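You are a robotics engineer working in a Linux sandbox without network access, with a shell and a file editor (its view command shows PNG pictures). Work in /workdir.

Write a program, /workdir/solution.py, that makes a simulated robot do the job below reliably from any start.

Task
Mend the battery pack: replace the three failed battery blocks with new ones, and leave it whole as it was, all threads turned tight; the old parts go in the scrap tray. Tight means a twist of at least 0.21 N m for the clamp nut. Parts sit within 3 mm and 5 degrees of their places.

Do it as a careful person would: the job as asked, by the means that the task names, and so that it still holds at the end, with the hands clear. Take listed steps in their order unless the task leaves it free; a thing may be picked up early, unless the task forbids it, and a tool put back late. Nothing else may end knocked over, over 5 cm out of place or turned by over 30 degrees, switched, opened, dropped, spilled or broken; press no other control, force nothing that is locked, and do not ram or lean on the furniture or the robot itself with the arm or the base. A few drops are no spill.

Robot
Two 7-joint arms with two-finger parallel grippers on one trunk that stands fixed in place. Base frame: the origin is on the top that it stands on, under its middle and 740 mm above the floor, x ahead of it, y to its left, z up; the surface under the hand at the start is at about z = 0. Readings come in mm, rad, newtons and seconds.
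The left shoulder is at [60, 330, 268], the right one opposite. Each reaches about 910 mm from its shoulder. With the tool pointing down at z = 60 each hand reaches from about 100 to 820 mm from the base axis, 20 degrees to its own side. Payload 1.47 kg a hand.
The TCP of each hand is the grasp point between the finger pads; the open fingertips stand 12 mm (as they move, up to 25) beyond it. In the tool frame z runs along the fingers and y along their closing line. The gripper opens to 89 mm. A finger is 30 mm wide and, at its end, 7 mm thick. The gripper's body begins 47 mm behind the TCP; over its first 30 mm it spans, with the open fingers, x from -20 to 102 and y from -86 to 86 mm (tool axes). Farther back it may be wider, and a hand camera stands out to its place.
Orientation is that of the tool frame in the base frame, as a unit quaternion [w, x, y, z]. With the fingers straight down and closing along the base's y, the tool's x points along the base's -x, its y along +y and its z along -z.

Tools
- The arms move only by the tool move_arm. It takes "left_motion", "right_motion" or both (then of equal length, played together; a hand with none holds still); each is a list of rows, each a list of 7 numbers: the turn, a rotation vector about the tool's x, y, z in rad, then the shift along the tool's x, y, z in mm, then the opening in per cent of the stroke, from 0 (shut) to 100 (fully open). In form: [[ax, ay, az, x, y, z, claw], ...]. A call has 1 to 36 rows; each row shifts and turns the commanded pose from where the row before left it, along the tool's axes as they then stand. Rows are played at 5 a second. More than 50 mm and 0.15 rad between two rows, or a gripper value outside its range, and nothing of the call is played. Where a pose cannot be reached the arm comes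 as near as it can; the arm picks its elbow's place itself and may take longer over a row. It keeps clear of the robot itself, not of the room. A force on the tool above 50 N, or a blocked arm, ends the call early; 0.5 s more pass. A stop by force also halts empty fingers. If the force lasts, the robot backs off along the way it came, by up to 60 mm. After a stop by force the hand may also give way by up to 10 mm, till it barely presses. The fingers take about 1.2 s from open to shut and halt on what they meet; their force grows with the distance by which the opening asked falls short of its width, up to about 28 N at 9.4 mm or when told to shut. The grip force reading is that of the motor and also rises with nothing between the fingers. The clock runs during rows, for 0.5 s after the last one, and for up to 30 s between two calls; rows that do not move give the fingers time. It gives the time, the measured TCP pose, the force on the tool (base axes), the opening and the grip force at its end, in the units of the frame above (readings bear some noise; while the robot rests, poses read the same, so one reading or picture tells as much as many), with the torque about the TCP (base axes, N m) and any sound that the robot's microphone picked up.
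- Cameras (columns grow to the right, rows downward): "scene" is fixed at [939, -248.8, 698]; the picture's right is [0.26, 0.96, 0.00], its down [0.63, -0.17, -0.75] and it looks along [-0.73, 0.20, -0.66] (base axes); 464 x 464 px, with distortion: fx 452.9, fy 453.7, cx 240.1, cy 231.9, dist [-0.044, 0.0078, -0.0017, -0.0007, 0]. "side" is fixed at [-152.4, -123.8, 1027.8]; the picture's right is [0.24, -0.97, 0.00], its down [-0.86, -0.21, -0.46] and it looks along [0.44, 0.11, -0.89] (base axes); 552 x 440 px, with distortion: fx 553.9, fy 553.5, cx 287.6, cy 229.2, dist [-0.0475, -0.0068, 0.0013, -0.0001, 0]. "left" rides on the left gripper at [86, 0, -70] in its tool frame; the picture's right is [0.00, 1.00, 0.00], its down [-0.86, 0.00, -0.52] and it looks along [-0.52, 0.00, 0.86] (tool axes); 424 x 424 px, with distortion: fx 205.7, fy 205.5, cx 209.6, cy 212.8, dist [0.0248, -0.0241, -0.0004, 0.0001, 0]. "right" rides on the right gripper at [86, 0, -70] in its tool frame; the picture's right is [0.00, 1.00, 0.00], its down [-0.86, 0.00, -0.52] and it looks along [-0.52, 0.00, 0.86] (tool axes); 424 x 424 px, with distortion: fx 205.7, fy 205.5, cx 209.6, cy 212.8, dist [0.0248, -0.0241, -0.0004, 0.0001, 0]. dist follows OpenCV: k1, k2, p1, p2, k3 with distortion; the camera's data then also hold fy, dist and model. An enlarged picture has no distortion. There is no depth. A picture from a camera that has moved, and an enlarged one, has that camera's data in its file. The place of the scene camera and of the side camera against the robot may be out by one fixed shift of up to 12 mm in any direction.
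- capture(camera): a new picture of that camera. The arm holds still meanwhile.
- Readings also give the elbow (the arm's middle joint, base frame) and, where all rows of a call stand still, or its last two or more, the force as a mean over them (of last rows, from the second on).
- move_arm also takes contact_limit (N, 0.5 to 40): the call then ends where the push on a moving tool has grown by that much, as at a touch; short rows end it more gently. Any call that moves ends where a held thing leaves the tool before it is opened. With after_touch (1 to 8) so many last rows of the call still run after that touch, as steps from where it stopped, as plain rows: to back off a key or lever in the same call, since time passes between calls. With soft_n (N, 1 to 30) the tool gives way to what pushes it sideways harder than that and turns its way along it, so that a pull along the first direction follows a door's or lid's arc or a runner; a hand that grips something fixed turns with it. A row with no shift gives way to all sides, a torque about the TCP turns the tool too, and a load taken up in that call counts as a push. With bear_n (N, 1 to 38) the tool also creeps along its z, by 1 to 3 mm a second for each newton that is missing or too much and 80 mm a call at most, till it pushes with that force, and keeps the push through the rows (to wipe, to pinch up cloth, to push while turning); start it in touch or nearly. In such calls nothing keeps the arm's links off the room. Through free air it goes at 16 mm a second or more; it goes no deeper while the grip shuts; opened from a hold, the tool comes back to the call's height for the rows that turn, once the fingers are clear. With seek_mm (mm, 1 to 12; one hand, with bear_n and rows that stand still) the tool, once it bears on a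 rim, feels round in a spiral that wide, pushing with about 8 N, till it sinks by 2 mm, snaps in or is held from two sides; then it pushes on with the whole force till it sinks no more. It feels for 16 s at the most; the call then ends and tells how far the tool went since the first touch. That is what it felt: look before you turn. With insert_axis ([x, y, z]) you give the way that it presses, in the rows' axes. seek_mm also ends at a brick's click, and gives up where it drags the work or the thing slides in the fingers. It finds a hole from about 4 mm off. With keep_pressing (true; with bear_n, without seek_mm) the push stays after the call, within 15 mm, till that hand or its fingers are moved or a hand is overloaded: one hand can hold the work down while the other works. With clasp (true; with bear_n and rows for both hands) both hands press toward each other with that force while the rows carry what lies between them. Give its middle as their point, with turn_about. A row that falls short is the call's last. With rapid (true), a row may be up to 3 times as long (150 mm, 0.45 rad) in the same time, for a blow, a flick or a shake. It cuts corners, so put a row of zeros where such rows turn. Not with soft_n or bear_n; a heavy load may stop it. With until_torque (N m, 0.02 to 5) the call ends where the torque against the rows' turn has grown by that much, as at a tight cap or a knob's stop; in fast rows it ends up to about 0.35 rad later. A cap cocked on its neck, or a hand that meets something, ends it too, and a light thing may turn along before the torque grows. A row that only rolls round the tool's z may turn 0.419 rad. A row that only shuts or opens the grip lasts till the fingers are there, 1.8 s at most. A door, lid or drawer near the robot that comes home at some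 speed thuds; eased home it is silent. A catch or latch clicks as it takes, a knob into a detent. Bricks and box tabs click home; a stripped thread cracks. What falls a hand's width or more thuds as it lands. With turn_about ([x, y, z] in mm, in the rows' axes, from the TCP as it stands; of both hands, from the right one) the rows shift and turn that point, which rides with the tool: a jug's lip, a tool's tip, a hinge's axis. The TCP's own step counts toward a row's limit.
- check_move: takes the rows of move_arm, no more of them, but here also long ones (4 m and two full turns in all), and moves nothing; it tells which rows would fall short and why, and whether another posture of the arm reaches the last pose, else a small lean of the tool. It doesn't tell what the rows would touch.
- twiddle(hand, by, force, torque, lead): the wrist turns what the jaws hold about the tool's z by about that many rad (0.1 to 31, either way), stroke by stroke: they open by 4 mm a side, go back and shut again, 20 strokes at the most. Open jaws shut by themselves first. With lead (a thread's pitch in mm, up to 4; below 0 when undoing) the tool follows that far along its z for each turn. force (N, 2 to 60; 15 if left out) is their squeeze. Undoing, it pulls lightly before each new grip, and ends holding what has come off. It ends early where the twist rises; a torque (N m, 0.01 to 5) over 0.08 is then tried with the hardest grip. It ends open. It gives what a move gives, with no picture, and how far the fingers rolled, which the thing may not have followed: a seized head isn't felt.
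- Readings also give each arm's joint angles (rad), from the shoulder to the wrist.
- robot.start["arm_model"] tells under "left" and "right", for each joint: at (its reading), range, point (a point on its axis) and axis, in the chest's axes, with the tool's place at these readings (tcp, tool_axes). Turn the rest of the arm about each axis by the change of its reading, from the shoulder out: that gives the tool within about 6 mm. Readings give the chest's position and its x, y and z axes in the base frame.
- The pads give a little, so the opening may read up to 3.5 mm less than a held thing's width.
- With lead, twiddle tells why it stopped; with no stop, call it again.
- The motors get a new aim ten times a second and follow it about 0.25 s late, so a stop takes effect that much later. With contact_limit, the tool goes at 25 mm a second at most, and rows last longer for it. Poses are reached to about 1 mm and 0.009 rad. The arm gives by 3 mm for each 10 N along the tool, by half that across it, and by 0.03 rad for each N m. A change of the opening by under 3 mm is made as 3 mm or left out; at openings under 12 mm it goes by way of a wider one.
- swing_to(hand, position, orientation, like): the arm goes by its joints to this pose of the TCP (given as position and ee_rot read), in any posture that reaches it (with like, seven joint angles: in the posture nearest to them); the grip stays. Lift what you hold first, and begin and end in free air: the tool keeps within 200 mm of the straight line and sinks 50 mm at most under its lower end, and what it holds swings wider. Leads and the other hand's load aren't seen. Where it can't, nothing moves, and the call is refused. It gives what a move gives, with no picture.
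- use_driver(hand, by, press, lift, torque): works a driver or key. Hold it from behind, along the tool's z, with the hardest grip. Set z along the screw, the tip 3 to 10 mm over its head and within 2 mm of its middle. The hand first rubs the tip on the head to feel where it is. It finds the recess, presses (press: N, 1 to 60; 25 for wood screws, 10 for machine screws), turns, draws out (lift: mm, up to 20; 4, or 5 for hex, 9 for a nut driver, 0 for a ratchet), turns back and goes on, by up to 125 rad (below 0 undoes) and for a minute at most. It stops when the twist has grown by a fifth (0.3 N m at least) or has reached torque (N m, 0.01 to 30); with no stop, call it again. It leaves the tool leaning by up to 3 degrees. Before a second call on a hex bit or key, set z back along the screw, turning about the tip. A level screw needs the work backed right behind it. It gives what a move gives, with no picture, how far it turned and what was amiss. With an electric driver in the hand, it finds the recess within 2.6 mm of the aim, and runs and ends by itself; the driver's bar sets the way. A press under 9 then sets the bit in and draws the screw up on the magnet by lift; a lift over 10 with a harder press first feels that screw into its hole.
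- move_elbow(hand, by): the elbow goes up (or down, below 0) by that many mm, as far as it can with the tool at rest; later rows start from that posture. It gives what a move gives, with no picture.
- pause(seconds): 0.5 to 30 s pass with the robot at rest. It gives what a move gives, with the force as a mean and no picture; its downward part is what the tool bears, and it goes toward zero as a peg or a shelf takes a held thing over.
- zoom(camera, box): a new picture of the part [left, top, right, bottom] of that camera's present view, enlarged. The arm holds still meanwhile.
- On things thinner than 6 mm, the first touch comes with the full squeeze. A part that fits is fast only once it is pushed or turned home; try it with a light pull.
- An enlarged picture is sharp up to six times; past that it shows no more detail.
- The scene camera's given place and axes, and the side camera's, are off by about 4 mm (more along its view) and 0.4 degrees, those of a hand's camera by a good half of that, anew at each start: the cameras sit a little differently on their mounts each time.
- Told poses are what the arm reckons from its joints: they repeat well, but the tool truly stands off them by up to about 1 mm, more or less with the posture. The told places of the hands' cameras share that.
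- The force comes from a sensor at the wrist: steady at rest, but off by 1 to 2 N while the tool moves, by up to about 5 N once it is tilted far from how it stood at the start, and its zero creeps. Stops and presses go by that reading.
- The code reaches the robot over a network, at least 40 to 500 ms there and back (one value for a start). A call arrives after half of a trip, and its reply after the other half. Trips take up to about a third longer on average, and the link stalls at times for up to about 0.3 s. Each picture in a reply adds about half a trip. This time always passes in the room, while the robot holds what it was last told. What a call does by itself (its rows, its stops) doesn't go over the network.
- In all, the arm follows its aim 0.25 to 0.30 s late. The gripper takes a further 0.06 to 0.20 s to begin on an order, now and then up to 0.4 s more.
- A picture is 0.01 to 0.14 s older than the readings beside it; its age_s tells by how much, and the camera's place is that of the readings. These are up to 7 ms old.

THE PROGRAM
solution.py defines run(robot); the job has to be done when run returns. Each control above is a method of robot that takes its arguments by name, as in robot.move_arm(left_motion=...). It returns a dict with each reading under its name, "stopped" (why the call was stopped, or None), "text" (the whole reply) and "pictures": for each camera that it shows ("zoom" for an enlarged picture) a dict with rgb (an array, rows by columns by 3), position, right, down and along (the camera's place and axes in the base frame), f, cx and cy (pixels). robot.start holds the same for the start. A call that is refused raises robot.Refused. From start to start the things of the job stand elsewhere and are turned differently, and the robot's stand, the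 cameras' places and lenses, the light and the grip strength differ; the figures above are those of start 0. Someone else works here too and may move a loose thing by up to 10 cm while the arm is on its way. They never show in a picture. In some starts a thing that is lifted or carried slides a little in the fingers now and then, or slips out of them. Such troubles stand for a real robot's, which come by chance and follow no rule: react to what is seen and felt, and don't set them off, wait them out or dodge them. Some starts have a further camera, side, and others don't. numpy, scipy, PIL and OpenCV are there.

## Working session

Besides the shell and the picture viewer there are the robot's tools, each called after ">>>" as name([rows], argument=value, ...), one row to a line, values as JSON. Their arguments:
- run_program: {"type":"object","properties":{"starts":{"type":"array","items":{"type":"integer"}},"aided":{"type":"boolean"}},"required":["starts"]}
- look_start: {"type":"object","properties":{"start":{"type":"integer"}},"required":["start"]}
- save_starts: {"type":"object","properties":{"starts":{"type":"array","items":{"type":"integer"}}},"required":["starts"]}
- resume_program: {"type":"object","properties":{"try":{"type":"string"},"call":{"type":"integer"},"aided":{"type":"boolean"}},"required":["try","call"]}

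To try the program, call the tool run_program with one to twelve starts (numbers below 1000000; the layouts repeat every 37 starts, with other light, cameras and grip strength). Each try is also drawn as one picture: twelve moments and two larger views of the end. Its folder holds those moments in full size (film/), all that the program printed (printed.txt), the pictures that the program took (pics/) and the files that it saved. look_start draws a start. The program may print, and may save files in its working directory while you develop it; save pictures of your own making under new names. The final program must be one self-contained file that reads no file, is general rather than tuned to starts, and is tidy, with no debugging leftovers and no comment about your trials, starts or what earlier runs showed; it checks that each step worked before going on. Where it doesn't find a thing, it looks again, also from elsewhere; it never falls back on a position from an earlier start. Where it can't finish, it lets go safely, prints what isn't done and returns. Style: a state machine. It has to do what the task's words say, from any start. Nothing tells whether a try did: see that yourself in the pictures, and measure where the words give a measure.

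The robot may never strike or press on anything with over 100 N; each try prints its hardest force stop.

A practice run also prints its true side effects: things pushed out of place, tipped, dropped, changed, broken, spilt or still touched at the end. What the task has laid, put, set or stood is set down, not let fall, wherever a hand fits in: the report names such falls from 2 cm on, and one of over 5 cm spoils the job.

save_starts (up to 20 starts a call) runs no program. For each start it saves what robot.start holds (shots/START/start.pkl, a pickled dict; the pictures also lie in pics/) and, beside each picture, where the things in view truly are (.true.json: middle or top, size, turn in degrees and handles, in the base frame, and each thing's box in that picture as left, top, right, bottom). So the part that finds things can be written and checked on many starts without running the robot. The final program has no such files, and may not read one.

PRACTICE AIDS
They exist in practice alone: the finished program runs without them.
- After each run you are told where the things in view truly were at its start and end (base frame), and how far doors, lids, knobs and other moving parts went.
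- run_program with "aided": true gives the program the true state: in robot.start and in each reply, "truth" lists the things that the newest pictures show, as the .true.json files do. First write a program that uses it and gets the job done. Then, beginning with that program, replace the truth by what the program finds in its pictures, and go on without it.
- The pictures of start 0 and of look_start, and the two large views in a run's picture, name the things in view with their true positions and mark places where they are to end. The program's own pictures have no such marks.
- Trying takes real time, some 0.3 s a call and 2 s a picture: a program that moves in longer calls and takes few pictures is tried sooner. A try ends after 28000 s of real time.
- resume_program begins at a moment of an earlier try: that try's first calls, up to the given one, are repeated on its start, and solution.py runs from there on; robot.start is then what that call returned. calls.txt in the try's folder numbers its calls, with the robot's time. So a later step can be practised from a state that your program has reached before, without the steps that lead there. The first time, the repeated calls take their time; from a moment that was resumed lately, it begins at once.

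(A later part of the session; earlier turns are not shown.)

```bash
cd /workdir && sed -n 1300,1400p solution.py; sed -n 1575,1680p solution.py
```

```text
    def orbit(self, centre, height, aside, focus, turn):
        """Views from all round a place, as far as the arm gets there."""
        arm, views = self.arm, []
        windings = np.array([30, 120, 210, 300]) + turn % 30
        for winding in windings[::-1 if arm.winding(arm.aim) > 180 else 1]:
            x, y = apply(arm.upright(*centre, 0, winding), (aside, 0, 0))[:2]
            offset = np.array([max(x, 210), y]) - arm.shoulder
            x, y = arm.shoulder + offset * np.clip(np.linalg.norm(offset), 270, 600) / np.linalg.norm(offset)
            tool = self.bench.hover(arm, arm.upright(x, y, height, winding))
            if self.can_go(tool):
                self.travel(tool)
                views.append(self.look(focus))
        return views

    def sight(self, part, spread=STANDING, demand=0.0):
        """Looks at a part where it is thought to be; tells whether it is there.

        Its pose is put right if it stands a little off, but in the pack it has to be in its seat.
        Where its outline does not fit well, but as well as demanded, its colours decide.
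        A loose part that other things screen is taken to be there; the fingers will tell.
        """
        model, views = part.model, [self.look(apply(part.pose, part.model.corners * 1.1), part)]
        if part.place in ('table', 'astray') and screened(views[0], model, part.pose):
            return True
        nearby = refine(views, model, np.array([part.pose] * 4), ((4, 600, 8, 8), (2, 2000, 8, 2)), True)[0]
        guesses = [(part.pose, (2, 1.5, 1))] * (part.place == 'pack') + [(part.pose, WIDE)]
        guesses += [(nearby, WIDE)] * (spread is STANDING)
        best = 0.0
        for T, spans in guesses if part.place != 'astray' else ():
            T, _, quality = fit(views, model, T, spread, spans)
            if quality > GOOD_FIT:
                T = levelled(T, part.pose[2, 3])
                if part.place == 'pack':
                    part.lost = not alike(T, part.pose, 3, 360)
                elif not alike(T, part.pose, 1.2, 1):
                    self.bench.shift(part, T)
                return not part.lost
            best = max(best, quality * alike(T, part.pose, 6, 3))
        (here, area), (there, _) = (np.ravel(weigh(views, model.skin, T[None])) for T in (part.pose, nearby))
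        part.lost = best < demand or likeness(views, model, part.pose)[0] < 0.5 or here + 0.06 * area < 0.78 * there
        return not part.lost

    def see_load(self):
        """Sees how far a block has slid down in the fingers."""
        arm, model = self.arm, self.arm.load.model
        views = [arm.look(apply(arm.pose @ arm.held, model.corners), at_load=True)]
        T, _, quality = max((fit(views, model, arm.pose @ pose(z=slide) @ arm.held, IN_HAND, (4, 2, 1, 1))
                             for slide in (0, 4, 8, 12)), key=lambda result: result[2])
        if quality > GOOD_FIT:
            arm.held[2, 3] = (inv(arm.pose) @ T)[2, 3]

    def feel_load(self, seat, rim):
        """Lets a bar touch the posts of its seat beside its holes. That levels it and tells how far it has slid."""
        arm = self.arm
        tool = raised(seat, rim) @ pose(x=6.5) @ inv(arm.held)
        self.approach(tool)
        if not self.advance(tool, SLIDE, overshoot=4, rim=SLIDE) or (arm.pose - tool)[2, 3] < -2.5:
            raise Trouble(f'the {arm.load.name} does not meet its posts')
        arm.held = pose(z=(arm.pose - tool)[2, 3]) @ arm.held
        self.rise()

    # -- taking

    def close_in(self, part):
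        """Brings the open fingers round a part, looking on the way; tells whether it stayed where it was."""
        grip, length = self.arm.grip, part.model.half[0]
        long = length > 100 and part.place != 'astray' and grip.cost == 0
        over_end = self.bench.hover(self.arm, part.pose @ grip.pose @ pose(x=length - 90))
        self.approach(over_end if long and self.can_go(over_end) else part.pose @ grip.pose)
        if not self.sight(part):
            return False
        if long:
            self.approach(part.pose @ grip.pose)
        for way in (0,) if part.place == 'pack' or part.model.half[2] > 25 else (32, 0):
            if not self.advance(backed(part.pose @ grip.pose, way), 2.5):
                part.lost = part.place != 'pack'
                raise Trouble(f'the fingers do not get round the {part.name}')
            if part.place != 'pack' and not self.sight(part, END_SEEN if long else STANDING):
                self.rise()
                return False
        return True

    def reach_for(self, part, arms, rank):
        """Brings open fingers round a part. Where no grip fits, it is drawn into the open instead."""
        ways = self.bench.grasps(part, part.pose, arms, rank)
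        grip = self.first_reachable((arm, part.pose @ grip.pose, opening, grip) for arm, grip, opening in ways)
        if grip is None:
            self.drag(part)
            return False
        self.arm.grip = grip
        try:
            there = self.close_in(part)
        except Trouble:
            part.failures.append(grip)
            raise
        if not there and part.tries > 1:
            part.failures.append(grip)
        return there

    def squeeze(self, part):
        arm = self.arm
class State(Enum):
    SURVEY = auto()
    CALIBRATE = auto()
    READ_BLOCKS = auto()
    MAKE_ROOM = auto()
    UNDO_NUT = auto()
    LIFT_BAR = auto()
    SCRAP_BLOCK = auto()
    FIT_BLOCK = auto()
    FIT_BAR = auto()
    PRESS_BAR = auto()
    START_NUT = auto()
    TIGHTEN_NUT = auto()
    PUT_ASIDE = auto()
    SEARCH = auto()
    CLEAR_AWAY = auto()
    RECOVER = auto()
    FINISH = auto()


class Job(Hands):
    """The state machine. Each state is a method of the same name; what comes next follows from where the parts are."""

    STATES, SETBACKS = 110, 25      # at the most
    VIEWPOINTS = ((240, 200, 36), (430, 330, 200), (400, 150, 120), (300, 480, 290))   # x, y to the own side, winding

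    def __init__(self, robot):
        pack, self.tray = Part('pack', PACK, np.eye(4)), Part('scrap tray', TRAY)
        self.nuts = [Part('clamp nut', NUT, pose(0, y, NUT_SEAT)) for y in (-STUD, STUD)]
        self.clamp = Part('clamp bar', CLAMP_BAR, CLAMP_SEAT)
        self.bus_bars = [Part('red bus bar', RED_BAR, RED_SEAT), Part('black bus bar', BLACK_BAR, BLACK_SEAT)]
        self.blocks = [Part('block', NEW_BLOCK, pose(0, y, FLOOR)) for y in SLOTS]
        self.spares = [Part('new block', NEW_BLOCK) for _ in range(3)]
        self.failed, self.setbacks = [], 0
        self.parts = [pack, self.tray, *self.blocks, *self.spares, self.clamp, *self.bus_bars, *self.nuts]
        super().__init__(robot, pack, self.parts)

    def steps(self):
        """The steps of the job that are still to come, in their order, each with what it works on."""
        if any(part.pose is None for part in self.parts):
            yield State.SURVEY, self.pack
        yield from ((State.CALIBRATE, arm) for arm in self.arms if arm.pack is None)
        if not self.failed:
            yield State.READ_BLOCKS, self.pack
        if any(nut.arm is None for nut in self.nuts):
            yield State.MAKE_ROOM, self.pack
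        spares = [block for block in self.spares if block.place != 'pack']
        if spares:
            yield from ((State.UNDO_NUT, nut) for nut in self.nuts if nut.place == 'pack')
            yield from ((State.LIFT_BAR, bar) for bar in (self.clamp, *self.bus_bars) if bar.place == 'pack')
        yield from ((State.SCRAP_BLOCK, block) for block in self.failed if block.place != 'tray')
        yield from ((State.FIT_BLOCK, block) for block in spares)
        yield from ((State.FIT_BAR, bar) for bar in (*self.bus_bars, self.clamp) if bar.place != 'pack')
        yield from ((State.PRESS_BAR, bar) for bar in self.bus_bars if bar.place == 'pack' and not bar.fast)
        yield from ((State.START_NUT, nut) for nut in self.nuts if nut.place != 'pack')
        yield from ((State.TIGHTEN_NUT, nut) for nut in self.nuts if not nut.fast)

    def heed_pops(self):
        """Once a bus bar is heard to come off its pins, neither counts as fast."""
        for arm in self.arms:
            for bar in self.bus_bars if arm.popped else ():
                bar.fast = False
            arm.popped = False

    def next_state(self):
        """A full hand, a lost part and one that lies in the way come before the next step."""
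        self.heed_pops()
        state, subject = next(self.steps(), (State.FINISH, None))
        if self.arm.load is not None:
            return State.PUT_ASIDE, self.arm.load
        for part in self.parts:
            if part.lost and state is not State.SURVEY:
                return State.SEARCH, part
        for part in self.parts:
            if part.place == 'astray' and part is not subject:
                return State.SCRAP_BLOCK if part in self.failed else State.CLEAR_AWAY, part
        return state, subject

    def run(self, refused):
        state, subject = self.next_state()
        for _ in range(self.STATES):
            if state is State.FINISH or self.setbacks > self.SETBACKS:
                break
            try:
                getattr(self, state.name.lower())(subject)
                state, subject = self.next_state()
            except (Trouble, refused) as trouble:
                print(f'{state.name}: {trouble}')
                self.setbacks += 1
                state, subject = State.RECOVER, trouble
        self.finish(refused)

    # -- looking

    def overview(self, x, y, winding):
        views = []
        for self.arm in self.arms:
            if self.arm.load is None:
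                self.arm.opening = STROKE
                self.travel(self.arm.upright(x, self.arm.sign * y, 380, winding))
                views.append(self.look(None))
        return views

    def find(self, views, parts, place, centre, half):
        """Places parts of one kind where the views show such a thing standing that is not yet known."""
        model, missing = parts[0].model, [part for part in parts if part.pose is None]
```

>>> run_program(starts=[266,267,268,269,270,271,272,273,274,275], aided=false)

```text
start 266: the program ran to its end; ended at 941 s after 549 calls; force stops 0; side effects: none; picture: runs/054_start266/film.png
truly, at the start (base frame, mm): battery block middle [300.0, 260.0, 33.0], turned -126.0 degrees; battery block middle [315.0, 103.0, 39.0], turned -90.0 degrees; battery block middle [410.0, 550.0, 33.0], turned -71.0 degrees; battery block middle [315.0, 19.0, 39.0], turned -90.0 degrees; battery block middle [315.0, -23.0, 39.0], turned -90.0 degrees; battery block middle [433.0, 233.0, 33.0], turned 163.0 degrees; clamp bar middle [315.0, 40.0, 80.0], turned -90.0 degrees; red bus bar middle [353.0, 40.0, 84.0], turned -90.0 degrees; black bus bar middle [277.0, 40.0, 84.0], turned -90.0 degrees; clamp nut middle [315.0, 180.0, 91.0], turned -90.0 degrees; clamp nut middle [315.0, -100.0, 91.0], turned -90.0 degrees; failed battery block middle [315.0, 145.0, 39.0], turned -90.0 degrees; failed battery block middle [315.0, 61.0, 39.0], turned -90.0 degrees; failed battery block middle [315.0, -65.0, 39.0], turned -90.0 degrees; scrap tray top [295.0, -290.0, 4.0], turned -90.0 degrees; leaflet middle [587.0, -44.0, 133.0], turned -91.0 degrees
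truly, at the end (base frame, mm): battery block middle [315.0, 145.0, 39.0], turned -90.0 degrees; battery block middle [315.0, 103.0, 39.0], turned -90.0 degrees; battery block middle [316.0, -65.0, 39.0], turned -90.0 degrees; battery block middle [315.0, 19.0, 39.0], turned -90.0 degrees; battery block middle [315.0, -23.0, 39.0], turned -90.0 degrees; battery block middle [315.0, 61.0, 39.0], turned -90.0 degrees; clamp bar middle [314.0, 39.0, 80.0], turned -90.0 degrees; red bus bar middle [353.0, 40.0, 84.0], turned -90.0 degrees; black bus bar middle [277.0, 40.0, 84.0], turned -90.0 degrees; clamp nut middle [315.0, 180.0, 91.0], turned -135.0 degrees; clamp nut middle [315.0, -100.0, 91.0], turned -100.0 degrees; failed battery block middle [304.0, -221.0, 37.0], turned -90.0 degrees; failed battery block middle [353.0, -362.0, 37.0], turned 90.0 degrees; failed battery block middle [386.0, -257.0, 37.0], turned 180.0 degrees; scrap tray top [295.0, -290.0, 4.0], turned -90.0 degrees; scrap tray middle [295.0, -290.0, 20.0], turned -90.0 degrees
The pack is mended.

start 267: the program ran to its end; ended at 960 s after 534 calls; force stops 0; side effects: none; picture: runs/054_start267/film.png
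truly, at the start (base frame, mm): battery block middle [344.0, 248.0, 33.0], turned 105.0 degrees; battery block middle [365.0, 3.0, 39.0], turned -90.0 degrees; battery block middle [452.0, 353.0, 33.0], turned -84.0 degrees; battery block middle [365.0, -81.0, 39.0], turned -90.0 degrees; battery block middle [365.0, -123.0, 39.0], turned -90.0 degrees; battery block middle [188.0, -4.0, 33.0], turned 28.0 degrees; clamp bar middle [365.0, -60.0, 80.0], turned -90.0 degrees; red bus bar middle [403.0, -60.0, 84.0], turned -90.0 degrees; black bus bar middle [327.0, -60.0, 84.0], turned -90.0 degrees; clamp nut middle [365.0, 80.0, 91.0], turned -90.0 degrees; clamp nut middle [365.0, -200.0, 91.0], turned -90.0 degrees; failed battery block middle [365.0, 45.0, 39.0], turned -90.0 degrees; failed battery block middle [365.0, -39.0, 39.0], turned -90.0 degrees; failed battery block middle [365.0, -165.0, 39.0], turned -90.0 degrees; scrap tray top [345.0, -390.0, 4.0], turned -90.0 degrees; leaflet middle [556.0, -27.0, 133.0], turned -90.0 degrees
truly, at the end (base frame, mm): battery block middle [365.0, 45.0, 39.0], turned -90.0 degrees; battery block middle [364.0, 3.0, 39.0], turned -90.0 degrees; battery block middle [364.0, -39.0, 39.0], turned -90.0 degrees; battery block middle [365.0, -81.0, 39.0], turned -90.0 degrees; battery block middle [365.0, -122.0, 39.0], turned -90.0 degrees; battery block middle [364.0, -165.0, 39.0], turned -90.0 degrees; clamp bar middle [364.0, -60.0, 80.0], turned -90.0 degrees; red bus bar middle [403.0, -60.0, 84.0], turned -90.0 degrees; black bus bar middle [327.0, -60.0, 84.0], turned -90.0 degrees; clamp nut middle [364.0, 80.0, 91.0], turned -126.0 degrees; clamp nut middle [365.0, -200.0, 91.0], turned -7.0 degrees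; failed battery block middle [401.0, -459.0, 37.0], turned -90.0 degrees; failed battery block middle [290.0, -321.0, 37.0], turned -90.0 degrees; failed battery block middle [435.0, -357.0, 37.0], turned 180.0 degrees; scrap tray top [345.0, -390.0, 4.0], turned -90.0 degrees; scrap tray middle [345.0, -390.0, 20.0], turned -90.0 degrees
The pack is mended.

start 268: the program ran to its end; ended at 1045 s after 533 calls; force stops 0; side effects: none; picture: runs/054_start268/film.png
truly, at the start (base frame, mm): battery block middle [497.0, 324.0, 33.0], turned -132.0 degrees; battery block middle [365.0, 103.0, 39.0], turned -90.0 degrees; battery block middle [487.0, 214.0, 33.0], turned -156.0 degrees; battery block middle [365.0, 19.0, 39.0], turned -90.0 degrees; battery block middle [365.0, -23.0, 39.0], turned -90.0 degrees; battery block middle [362.0, 364.0, 33.0], turned 176.0 degrees; clamp bar middle [365.0, 40.0, 80.0], turned -90.0 degrees; red bus bar middle [403.0, 40.0, 84.0], turned -90.0 degrees; black bus bar middle [327.0, 40.0, 84.0], turned -90.0 degrees; clamp nut middle [365.0, 180.0, 91.0], turned -90.0 degrees; clamp nut middle [365.0, -100.0, 91.0], turned -90.0 degrees; failed battery block middle [365.0, 145.0, 39.0], turned -90.0 degrees; failed battery block middle [365.0, 61.0, 39.0], turned -90.0 degrees; failed battery block middle [365.0, -65.0, 39.0], turned -90.0 degrees; scrap tray top [345.0, -290.0, 4.0], turned -90.0 degrees; battery cradle middle [365.0, 40.0, 43.0], turned -90.0 degrees
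truly, at the end (base frame, mm): battery block middle [365.0, 61.0, 39.0], turned -90.0 degrees; battery block middle [365.0, 103.0, 39.0], turned -90.0 degrees; battery block middle [366.0, -64.0, 39.0], turned -90.0 degrees; battery block middle [365.0, 19.0, 39.0], turned -90.0 degrees; battery block middle [365.0, -23.0, 39.0], turned -90.0 degrees; battery block middle [365.0, 145.0, 39.0], turned -90.0 degrees; clamp bar middle [364.0, 40.0, 80.0], turned -90.0 degrees; red bus bar middle [403.0, 40.0, 84.0], turned -90.0 degrees; black bus bar middle [327.0, 40.0, 84.0], turned -90.0 degrees; clamp nut middle [365.0, 180.0, 91.0], turned -87.0 degrees; clamp nut middle [365.0, -100.0, 91.0], turned 143.0 degrees; failed battery block middle [401.0, -359.0, 37.0], turned -90.0 degrees; failed battery block middle [291.0, -221.0, 37.0], turned -90.0 degrees; failed battery block middle [433.0, -258.0, 37.0], turned 180.0 degrees; scrap tray top [345.0, -290.0, 4.0], turned -90.0 degrees; scrap tray middle [345.0, -290.0, 20.0], turned -90.0 degrees
The pack is mended.

start 269: the program ran to its end; ended at 1083 s after 592 calls; force stops 0; side effects: none; picture: runs/054_start269/film.png
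truly, at the start (base frame, mm): battery block middle [133.0, 215.0, 33.0], turned 156.0 degrees; battery block middle [365.0, 3.0, 39.0], turned -90.0 degrees; battery block middle [206.0, -62.0, 33.0], turned 153.0 degrees; battery block middle [365.0, -81.0, 39.0], turned -90.0 degrees; battery block middle [365.0, -123.0, 39.0], turned -90.0 degrees; battery block middle [360.0, 253.0, 33.0], turned -24.0 degrees; clamp bar middle [365.0, -60.0, 80.0], turned -90.0 degrees; red bus bar middle [403.0, -60.0, 84.0], turned -90.0 degrees; black bus bar middle [327.0, -60.0, 84.0], turned -90.0 degrees; clamp nut middle [365.0, 80.0, 91.0], turned -90.0 degrees; clamp nut middle [365.0, -200.0, 91.0], turned -90.0 degrees; failed battery block middle [365.0, 45.0, 39.0], turned -90.0 degrees; failed battery block middle [365.0, -39.0, 39.0], turned -90.0 degrees; failed battery block middle [365.0, -165.0, 39.0], turned -90.0 degrees; scrap tray top [345.0, -390.0, 4.0], turned -90.0 degrees; leaflet middle [538.0, 32.0, 133.0], turned -89.0 degrees
truly, at the end (base frame, mm): battery block middle [365.0, 45.0, 39.0], turned -90.0 degrees; battery block middle [365.0, 3.0, 39.0], turned -90.0 degrees; battery block middle [364.0, -166.0, 39.0], turned -90.0 degrees; battery block middle [365.0, -81.0, 39.0], turned -90.0 degrees; battery block middle [365.0, -123.0, 39.0], turned -90.0 degrees; battery block middle [365.0, -39.0, 39.0], turned -90.0 degrees; clamp bar middle [364.0, -60.0, 80.0], turned -90.0 degrees; red bus bar middle [403.0, -60.0, 84.0], turned -90.0 degrees; black bus bar middle [327.0, -60.0, 84.0], turned -90.0 degrees; clamp nut middle [365.0, 80.0, 91.0], turned -38.0 degrees; clamp nut middle [365.0, -200.0, 91.0], turned 43.0 degrees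; failed battery block middle [402.0, -461.0, 37.0], turned -90.0 degrees; failed battery block middle [292.0, -321.0, 37.0], turned 90.0 degrees; failed battery block middle [438.0, -357.0, 37.0], turned 180.0 degrees; scrap tray top [345.0, -390.0, 4.0], turned -90.0 degrees; scrap tray middle [345.0, -390.0, 20.0], turned -90.0 degrees
The pack is mended.

start 270: the program ran to its end; ended at 1007 s after 540 calls; force stops 0; side effects: none; picture: runs/054_start270/film.png
truly, at the start (base frame, mm): battery block middle [225.0, 169.0, 33.0], turned -10.0 degrees; battery block middle [365.0, 153.0, 39.0], turned -90.0 degrees; battery block middle [412.0, 419.0, 33.0], turned 1.0 degrees; battery block middle [365.0, 69.0, 39.0], turned -90.0 degrees; battery block middle [365.0, 27.0, 39.0], turned -90.0 degrees; battery block middle [474.0, 194.0, 33.0], turned 167.0 degrees; clamp bar middle [365.0, 90.0, 80.0], turned -90.0 degrees; red bus bar middle [403.0, 90.0, 84.0], turned -90.0 degrees; black bus bar middle [327.0, 90.0, 84.0], turned -90.0 degrees; clamp nut middle [365.0, 230.0, 91.0], turned -90.0 degrees; clamp nut middle [365.0, -50.0, 91.0], turned -90.0 degrees; failed battery block middle [365.0, 195.0, 39.0], turned -90.0 degrees; failed battery block middle [365.0, 111.0, 39.0], turned -90.0 degrees; failed battery block middle [365.0, -15.0, 39.0], turned -90.0 degrees; scrap tray top [345.0, -240.0, 4.0], turned -90.0 degrees; battery cradle middle [365.0, 90.0, 43.0], turned -90.0 degrees
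truly, at the end (base frame, mm): battery block middle [365.0, 111.0, 39.0], turned -90.0 degrees; battery block middle [365.0, 153.0, 39.0], turned -90.0 degrees; battery block middle [364.0, 196.0, 39.0], turned -90.0 degrees; battery block middle [365.0, 69.0, 39.0], turned -90.0 degrees; battery block middle [365.0, 27.0, 39.0], turned -90.0 degrees; battery block middle [366.0, -15.0, 39.0], turned -90.0 degrees; clamp bar middle [365.0, 90.0, 80.0], turned -90.0 degrees; red bus bar middle [403.0, 90.0, 84.0], turned -90.0 degrees; black bus bar middle [327.0, 90.0, 84.0], turned -90.0 degrees; clamp nut middle [365.0, 230.0, 91.0], turned -92.0 degrees; clamp nut middle [365.0, -50.0, 91.0], turned 94.0 degrees; failed battery block middle [400.0, -311.0, 37.0], turned 90.0 degrees; failed battery block middle [255.0, -205.0, 37.0], turned -180.0 degrees; failed battery block middle [433.0, -201.0, 37.0], turned -178.0 degrees; scrap tray top [345.0, -240.0, 4.0], turned -90.0 degrees
The pack is mended.

start 271: the program ran to its end; ended at 997 s after 565 calls; force stops 0; side effects: none; picture: runs/054_start271/film.png
truly, at the start (base frame, mm): battery block middle [195.0, 310.0, 33.0], turned -27.0 degrees; battery block middle [315.0, 103.0, 39.0], turned -90.0 degrees; battery block middle [86.0, 124.0, 33.0], turned -156.0 degrees; battery block middle [315.0, 19.0, 39.0], turned -90.0 degrees; battery block middle [315.0, -23.0, 39.0], turned -90.0 degrees; battery block middle [380.0, 272.0, 33.0], turned -78.0 degrees; clamp bar middle [315.0, 40.0, 80.0], turned -90.0 degrees; red bus bar middle [353.0, 40.0, 84.0], turned -90.0 degrees; black bus bar middle [277.0, 40.0, 84.0], turned -90.0 degrees; clamp nut middle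 [315.0, 180.0, 91.0], turned -90.0 degrees; clamp nut middle [315.0, -100.0, 91.0], turned -90.0 degrees; failed battery block middle [315.0, 145.0, 39.0], turned -90.0 degrees; failed battery block middle [315.0, 61.0, 39.0], turned -90.0 degrees; failed battery block middle [315.0, -65.0, 39.0], turned -90.0 degrees; scrap tray top [295.0, -290.0, 4.0], turned -90.0 degrees; leaflet middle [587.0, 102.0, 133.0], turned -87.0 degrees
truly, at the end (base frame, mm): battery block middle [314.0, 145.0, 39.0], turned -90.0 degrees; battery block middle [315.0, 103.0, 39.0], turned -90.0 degrees; battery block middle [314.0, -65.0, 39.0], turned -90.0 degrees; battery block middle [315.0, 19.0, 39.0], turned -90.0 degrees; battery block middle [315.0, -23.0, 39.0], turned -90.0 degrees; battery block middle [314.0, 62.0, 39.0], turned -90.0 degrees; clamp bar middle [314.0, 40.0, 80.0], turned -90.0 degrees; red bus bar middle [353.0, 40.0, 84.0], turned -90.0 degrees; black bus bar middle [277.0, 40.0, 84.0], turned -90.0 degrees; clamp nut middle [315.0, 180.0, 91.0], turned -110.0 degrees; clamp nut middle [315.0, -100.0, 91.0], turned 46.0 degrees; failed battery block middle [264.0, -222.0, 37.0], turned -90.0 degrees; failed battery block middle [350.0, -362.0, 37.0], turned 90.0 degrees; failed battery block middle [385.0, -258.0, 37.0], turned 180.0 degrees; scrap tray top [295.0, -290.0, 4.0], turned -90.0 degrees; scrap tray middle [295.0, -290.0, 20.0], turned -90.0 degrees
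The pack is mended.

start 272: the program ran to its end; ended at 1292 s after 645 calls; force stops 0; side effects: none; picture: runs/054_start272/film.png
truly, at the start (base frame, mm): battery block middle [221.0, 169.0, 33.0], turned 5.0 degrees; battery block middle [365.0, 3.0, 39.0], turned -90.0 degrees; battery block middle [329.0, 225.0, 33.0], turned 164.0 degrees; battery block middle [365.0, -81.0, 39.0], turned -90.0 degrees; battery block middle [365.0, -123.0, 39.0], turned -90.0 degrees; battery block middle [412.0, 318.0, 33.0], turned 16.0 degrees; clamp bar middle [365.0, -60.0, 80.0], turned -90.0 degrees; red bus bar middle [403.0, -60.0, 84.0], turned -90.0 degrees; black bus bar middle [327.0, -60.0, 84.0], turned -90.0 degrees; clamp nut middle [365.0, 80.0, 91.0], turned -90.0 degrees; clamp nut middle [365.0, -200.0, 91.0], turned -90.0 degrees; failed battery block middle [365.0, 45.0, 39.0], turned -90.0 degrees; failed battery block middle [365.0, -39.0, 39.0], turned -90.0 degrees; failed battery block middle [365.0, -165.0, 39.0], turned -90.0 degrees; scrap tray top [345.0, -390.0, 4.0], turned -90.0 degrees; leaflet middle [584.0, -3.0, 133.0], turned -79.0 degrees
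truly, at the end (base frame, mm): battery block middle [365.0, -164.0, 39.0], turned -90.0 degrees; battery block middle [365.0, 3.0, 39.0], turned -90.0 degrees; battery block middle [364.0, 46.0, 39.0], turned -90.0 degrees; battery block middle [365.0, -81.0, 39.0], turned -90.0 degrees; battery block middle [365.0, -123.0, 39.0], turned -90.0 degrees; battery block middle [366.0, -39.0, 39.0], turned -90.0 degrees; clamp bar middle [364.0, -59.0, 80.0], turned -90.0 degrees; red bus bar middle [403.0, -60.0, 84.0], turned -90.0 degrees; black bus bar middle [327.0, -60.0, 84.0], turned -90.0 degrees; clamp nut middle [365.0, 80.0, 91.0], turned -24.0 degrees; clamp nut middle [365.0, -200.0, 91.0], turned 6.0 degrees; failed battery block middle [401.0, -460.0, 37.0], turned -90.0 degrees; failed battery block middle [290.0, -319.0, 37.0], turned -90.0 degrees; failed battery block middle [415.0, -359.0, 37.0], turned 180.0 degrees; scrap tray top [345.0, -390.0, 4.0], turned -90.0 degrees; scrap tray middle [345.0, -390.0, 20.0], turned -90.0 degrees
The pack is mended.

start 273: the program ran to its end; ended at 1000 s after 570 calls; force stops 0; side effects: none; picture: runs/054_start273/film.png
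truly, at the start (base frame, mm): battery block middle [356.0, 336.0, 33.0], turned 40.0 degrees; battery block middle [365.0, 53.0, 39.0], turned -90.0 degrees; battery block middle [478.0, 286.0, 33.0], turned -4.0 degrees; battery block middle [365.0, -31.0, 39.0], turned -90.0 degrees; battery block middle [365.0, -73.0, 39.0], turned -90.0 degrees; battery block middle [224.0, 260.0, 33.0], turned -144.0 degrees; clamp bar middle [365.0, -10.0, 80.0], turned -90.0 degrees; red bus bar middle [403.0, -10.0, 84.0], turned -90.0 degrees; black bus bar middle [327.0, -10.0, 84.0], turned -90.0 degrees; clamp nut middle [365.0, 130.0, 91.0], turned -90.0 degrees; clamp nut middle [365.0, -150.0, 91.0], turned -90.0 degrees; failed battery block middle [365.0, 95.0, 39.0], turned -90.0 degrees; failed battery block middle [365.0, 11.0, 39.0], turned -90.0 degrees; failed battery block middle [365.0, -115.0, 39.0], turned -90.0 degrees; scrap tray top [345.0, -340.0, 4.0], turned -90.0 degrees; battery cradle middle [365.0, -10.0, 43.0], turned -90.0 degrees
truly, at the end (base frame, mm): battery block middle [365.0, 94.0, 39.0], turned -90.0 degrees; battery block middle [365.0, 53.0, 39.0], turned -90.0 degrees; battery block middle [366.0, -116.0, 39.0], turned -90.0 degrees; battery block middle [365.0, -31.0, 39.0], turned -90.0 degrees; battery block middle [365.0, -73.0, 39.0], turned -90.0 degrees; battery block middle [364.0, 10.0, 39.0], turned -90.0 degrees; clamp bar middle [365.0, -10.0, 80.0], turned -90.0 degrees; red bus bar middle [403.0, -10.0, 84.0], turned -90.0 degrees; black bus bar middle [327.0, -10.0, 84.0], turned -90.0 degrees; clamp nut middle [365.0, 130.0, 91.0], turned 95.0 degrees; clamp nut middle [365.0, -150.0, 91.0], turned -134.0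 degrees; failed battery block middle [401.0, -410.0, 37.0], turned -90.0 degrees; failed battery block middle [288.0, -271.0, 37.0], turned 90.0 degrees; failed battery block middle [434.0, -306.0, 37.0], turned -180.0 degrees; scrap tray top [345.0, -340.0, 4.0], turned -90.0 degrees; scrap tray middle [345.0, -340.0, 20.0], turned -90.0 degrees
The pack is mended.

start 274: the program ran to its end; ended at 1079 s after 586 calls; force stops 0; side effects: none; picture: runs/054_start274/film.png
truly, at the start (base frame, mm): battery block middle [406.0, 282.0, 33.0], turned -166.0 degrees; battery block middle [365.0, 103.0, 39.0], turned -90.0 degrees; battery block middle [273.0, 297.0, 33.0], turned -78.0 degrees; battery block middle [365.0, 19.0, 39.0], turned -90.0 degrees; battery block middle [365.0, -23.0, 39.0], turned -90.0 degrees; battery block middle [223.0, 432.0, 33.0], turned -52.0 degrees; clamp bar middle [365.0, 40.0, 80.0], turned -90.0 degrees; red bus bar middle [403.0, 40.0, 84.0], turned -90.0 degrees; black bus bar middle [327.0, 40.0, 84.0], turned -90.0 degrees; clamp nut middle [365.0, 180.0, 91.0], turned -90.0 degrees; clamp nut middle [365.0, -100.0, 91.0], turned -90.0 degrees; failed battery block middle [365.0, 145.0, 39.0], turned -90.0 degrees; failed battery block middle [365.0, 61.0, 39.0], turned -90.0 degrees; failed battery block middle [365.0, -65.0, 39.0], turned -90.0 degrees; scrap tray top [345.0, -290.0, 4.0], turned -90.0 degrees; scrap tray middle [345.0, -290.0, 20.0], turned -90.0 degrees
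truly, at the end (base frame, mm): battery block middle [364.0, -65.0, 39.0], turned -90.0 degrees; battery block middle [365.0, 103.0, 39.0], turned -90.0 degrees; battery block middle [365.0, 61.0, 39.0], turned -90.0 degrees; battery block middle [365.0, 19.0, 39.0], turned -90.0 degrees; battery block middle [364.0, -23.0, 39.0], turned -90.0 degrees; battery block middle [365.0, 145.0, 39.0], turned -90.0 degrees; clamp bar middle [364.0, 41.0, 80.0], turned -90.0 degrees; red bus bar middle [403.0, 40.0, 84.0], turned -90.0 degrees; black bus bar middle [327.0, 40.0, 84.0], turned -90.0 degrees; clamp nut middle [365.0, 180.0, 91.0], turned 73.0 degrees; clamp nut middle [364.0, -100.0, 91.0], turned -56.0 degrees; failed battery block middle [400.0, -362.0, 37.0], turned -90.0 degrees; failed battery block middle [290.0, -221.0, 37.0], turned -90.0 degrees; failed battery block middle [435.0, -257.0, 37.0], turned 180.0 degrees; scrap tray top [345.0, -290.0, 4.0], turned -90.0 degrees; scrap tray middle [345.0, -290.0, 20.0], turned -90.0 degrees
The pack is mended.

start 275: the program ran to its end; ended at 1283 s after 567 calls; force stops 0; side effects: none; picture: runs/054_start275/film.png
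truly, at the start (base frame, mm): battery block middle [200.0, 12.0, 33.0], turned -85.0 degrees; battery block middle [365.0, 103.0, 39.0], turned -90.0 degrees; battery block middle [335.0, 298.0, 33.0], turned -133.0 degrees; battery block middle [365.0, 19.0, 39.0], turned -90.0 degrees; battery block middle [365.0, -23.0, 39.0], turned -90.0 degrees; battery block middle [383.0, 503.0, 33.0], turned -168.0 degrees; clamp bar middle [365.0, 40.0, 80.0], turned -90.0 degrees; red bus bar middle [403.0, 40.0, 84.0], turned -90.0 degrees; black bus bar middle [327.0, 40.0, 84.0], turned -90.0 degrees; clamp nut middle [365.0, 180.0, 91.0], turned -90.0 degrees; clamp nut middle [365.0, -100.0, 91.0], turned -90.0 degrees; failed battery block middle [365.0, 145.0, 39.0], turned -90.0 degrees; failed battery block middle [365.0, 61.0, 39.0], turned -90.0 degrees; failed battery block middle [365.0, -65.0, 39.0], turned -90.0 degrees; scrap tray top [345.0, -290.0, 4.0], turned -90.0 degrees; scrap tray middle [345.0, -290.0, 20.0], turned -90.0 degrees
truly, at the end (base frame, mm): battery block middle [365.0, 145.0, 39.0], turned -90.0 degrees; battery block middle [365.0, 103.0, 39.0], turned -90.0 degrees; battery block middle [364.0, -65.0, 39.0], turned -90.0 degrees; battery block middle [365.0, 19.0, 39.0], turned -90.0 degrees; battery block middle [365.0, -23.0, 39.0], turned -90.0 degrees; battery block middle [365.0, 61.0, 39.0], turned -90.0 degrees; clamp bar middle [365.0, 39.0, 80.0], turned -90.0 degrees; red bus bar middle [403.0, 40.0, 84.0], turned -90.0 degrees; black bus bar middle [327.0, 40.0, 84.0], turned -90.0 degrees; clamp nut middle [365.0, 180.0, 91.0], turned 66.0 degrees; clamp nut middle [365.0, -100.0, 91.0], turned -87.0 degrees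; failed battery block middle [401.0, -361.0, 37.0], turned -90.0 degrees; failed battery block middle [290.0, -222.0, 37.0], turned -90.0 degrees; failed battery block middle [438.0, -256.0, 37.0], turned 180.0 degrees; scrap tray top [345.0, -290.0, 4.0], turned -90.0 degrees; scrap tray middle [345.0, -290.0, 20.0], turned -90.0 degrees
The pack is mended.
```

```bash
cd /workdir && cmp solution.py old/solution_final_B.py && echo "solution is the version just run"; for d in runs/054_start*; do echo "$d: $(cat $d/printed.txt | tr '\n' '|') stops: $(grep -ci 'left the\|slipp\|thud' $d/calls.txt)"; done; ls runs/054_start272; tail -12 runs/054_start272/calls.txt | cut -c1-220; grep -n "def tighten_nut" -A45 solution.py; grep -nic "start [0-9]\|trial\|debug\|TODO" solution.py
```

```text
solution is the version just run
runs/054_start266: The pack is mended.| stops: 0
runs/054_start267: The pack is mended.| stops: 0
runs/054_start268: The pack is mended.| stops: 0
runs/054_start269: The pack is mended.| stops: 0
runs/054_start270: The pack is mended.| stops: 0
runs/054_start271: The pack is mended.| stops: 0
runs/054_start272: The pack is mended.| stops: 0
runs/054_start273: The pack is mended.| stops: 0
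runs/054_start274: The pack is mended.| stops: 0
runs/054_start275: The pack is mended.| stops: 0
calls.txt
film
film.png
pics
printed.txt
solution.py
634 1271.5 s zoom
635 1273.7 s move_arm
636 1277.2 s move_arm
637 1279.1 s move_arm
638 1280.2 s move_arm
639 1281.2 s move_arm
640 1282.3 s move_arm
641 1283.4 s move_arm
642 1284.9 s move_arm
643 1286.5 s move_arm
644 1287.6 s move_arm
645 1292.2 s move_arm
1980:    def tighten_nut(self, nut):
1981-        """Turns a nut well past the twist asked, or past enough of it if the fingers slip before."""
1982-        if self.reach_for(nut, [nut.arm], lambda _, grip: 1000 * grip.cost):
1983-            nut.fast = self.wring(nut, TIGHT) > ENOUGH
1984-            self.arm.set_fingers(NUT.width + 12)
1985-            self.rise()
1986-            if not nut.fast:
1987-                raise Trouble('the clamp nut does not get tight')
1988-
1989-    # -- setbacks and the end
1990-
1991-    def recover(self, trouble):
1992-        """Frees the working hand. Unless a part merely slipped out, the pack may have been pushed."""
1993-        arm = self.arm
1994-        arm.opening = arm.width + 3.5 if arm.load is None and arm.width > 6 and arm.opening == 0 else arm.opening
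1995-        arm.set_fingers(arm.opening)
1996-        self.rise()
1997-        if not isinstance(trouble, Slip) and arm.pack is not None and alike(arm.pose, arm.pack, 300, 360):
1998-            self.arms[0].pack = self.arms[1].pack = None
1999-        if isinstance(trouble, Blocked) or arm.contorted:
2000-            self.unwind()
2001-
2002-    def abandon(self):
2003-        """Lowers the load until it meets something, and lets go."""
2004-        self.arm.feel(raised(self.arm.aim, -self.arm.aim[2, 3]), 4)
2005-        self.let_go('astray')
2006-
2007-    def finish(self, refused):
2008-        left = [f"{state.name.lower().replace('_', ' ')} ({part.name})" for state, part in self.steps()]
2009-        for step in (lambda: self.arm.load and self.put_aside(self.arm.load), lambda: self.arm.load and self.abandon(),
2010-                     lambda: self.recover(None), lambda: [self.park(arm) for arm in self.arms]):
2011-            try:
2012-                step()
2013-            except (Trouble, refused) as trouble:
2014-                print(f'FINISH: {trouble}')
2015-        print('Not done: ' + ', '.join(left) if left else 'The pack is mended.')
2016-
2017-
2018-def run(robot):
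2019-    Job(robot).run(robot.Refused)
7
```

View /workdir/runs/054_start272/film.png

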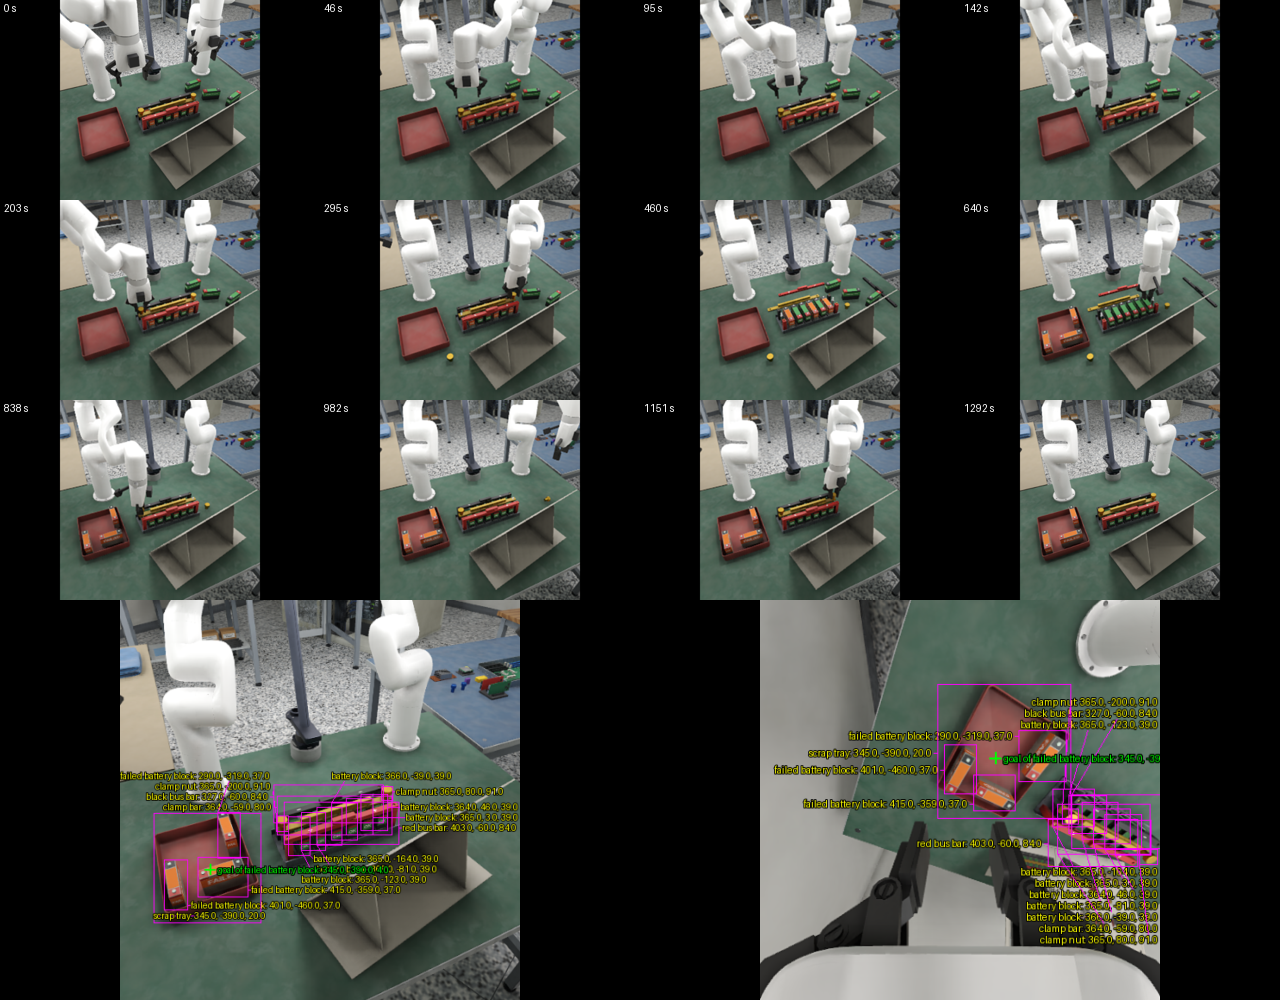

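```bash
cd /workdir && grep -ni "start [0-9]\|trial\|debug\|TODO" solution.py; grep -n "^TIGHT\|ENOUGH =\|, ENOUGH" solution.py; grep -n "^import\|^from\|print(" solution.py; cmp solution.py runs/054_start275/solution.py && echo unchanged
```

```text
608:    """Improves poses by random trials, and gives them best first. Level ones only slide and turn on the table.
615:    def score(trials):
616:        lowest = (trials[:, 2, :3] @ skin[:, :3].T).min(1) + trials[:, 2, 3]
617:        gain, area = weigh(views, skin, trials)
631:            trials = poses[:, None] @ middle @ twist(moves) @ inv(middle)
632:            tried = score(trials.reshape(-1, 4, 4)).reshape(-1, brood)
634:            poses[better], scores[better] = trials[better, tried.argmax(1)[better]], tried.max(1)[better]
1201:SNUG, ENOUGH, TIGHT = 0.15, 0.27, 0.36      # twists, in N m
2:from collections import namedtuple
3:from contextlib import suppress
4:from enum import Enum, auto
5:from functools import cache, cached_property
6:from heapq import heapify, heappop, heappush
7:from itertools import islice, product
9:import cv2
10:import numpy as np
11:from scipy.ndimage import distance_transform_edt
12:from scipy.spatial.transform import Rotation
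1662:                print(f'{state.name}: {trouble}')
2014:                print(f'FINISH: {trouble}')
2015:        print('Not done: ' + ', '.join(left) if left else 'The pack is mended.')
unchanged
```

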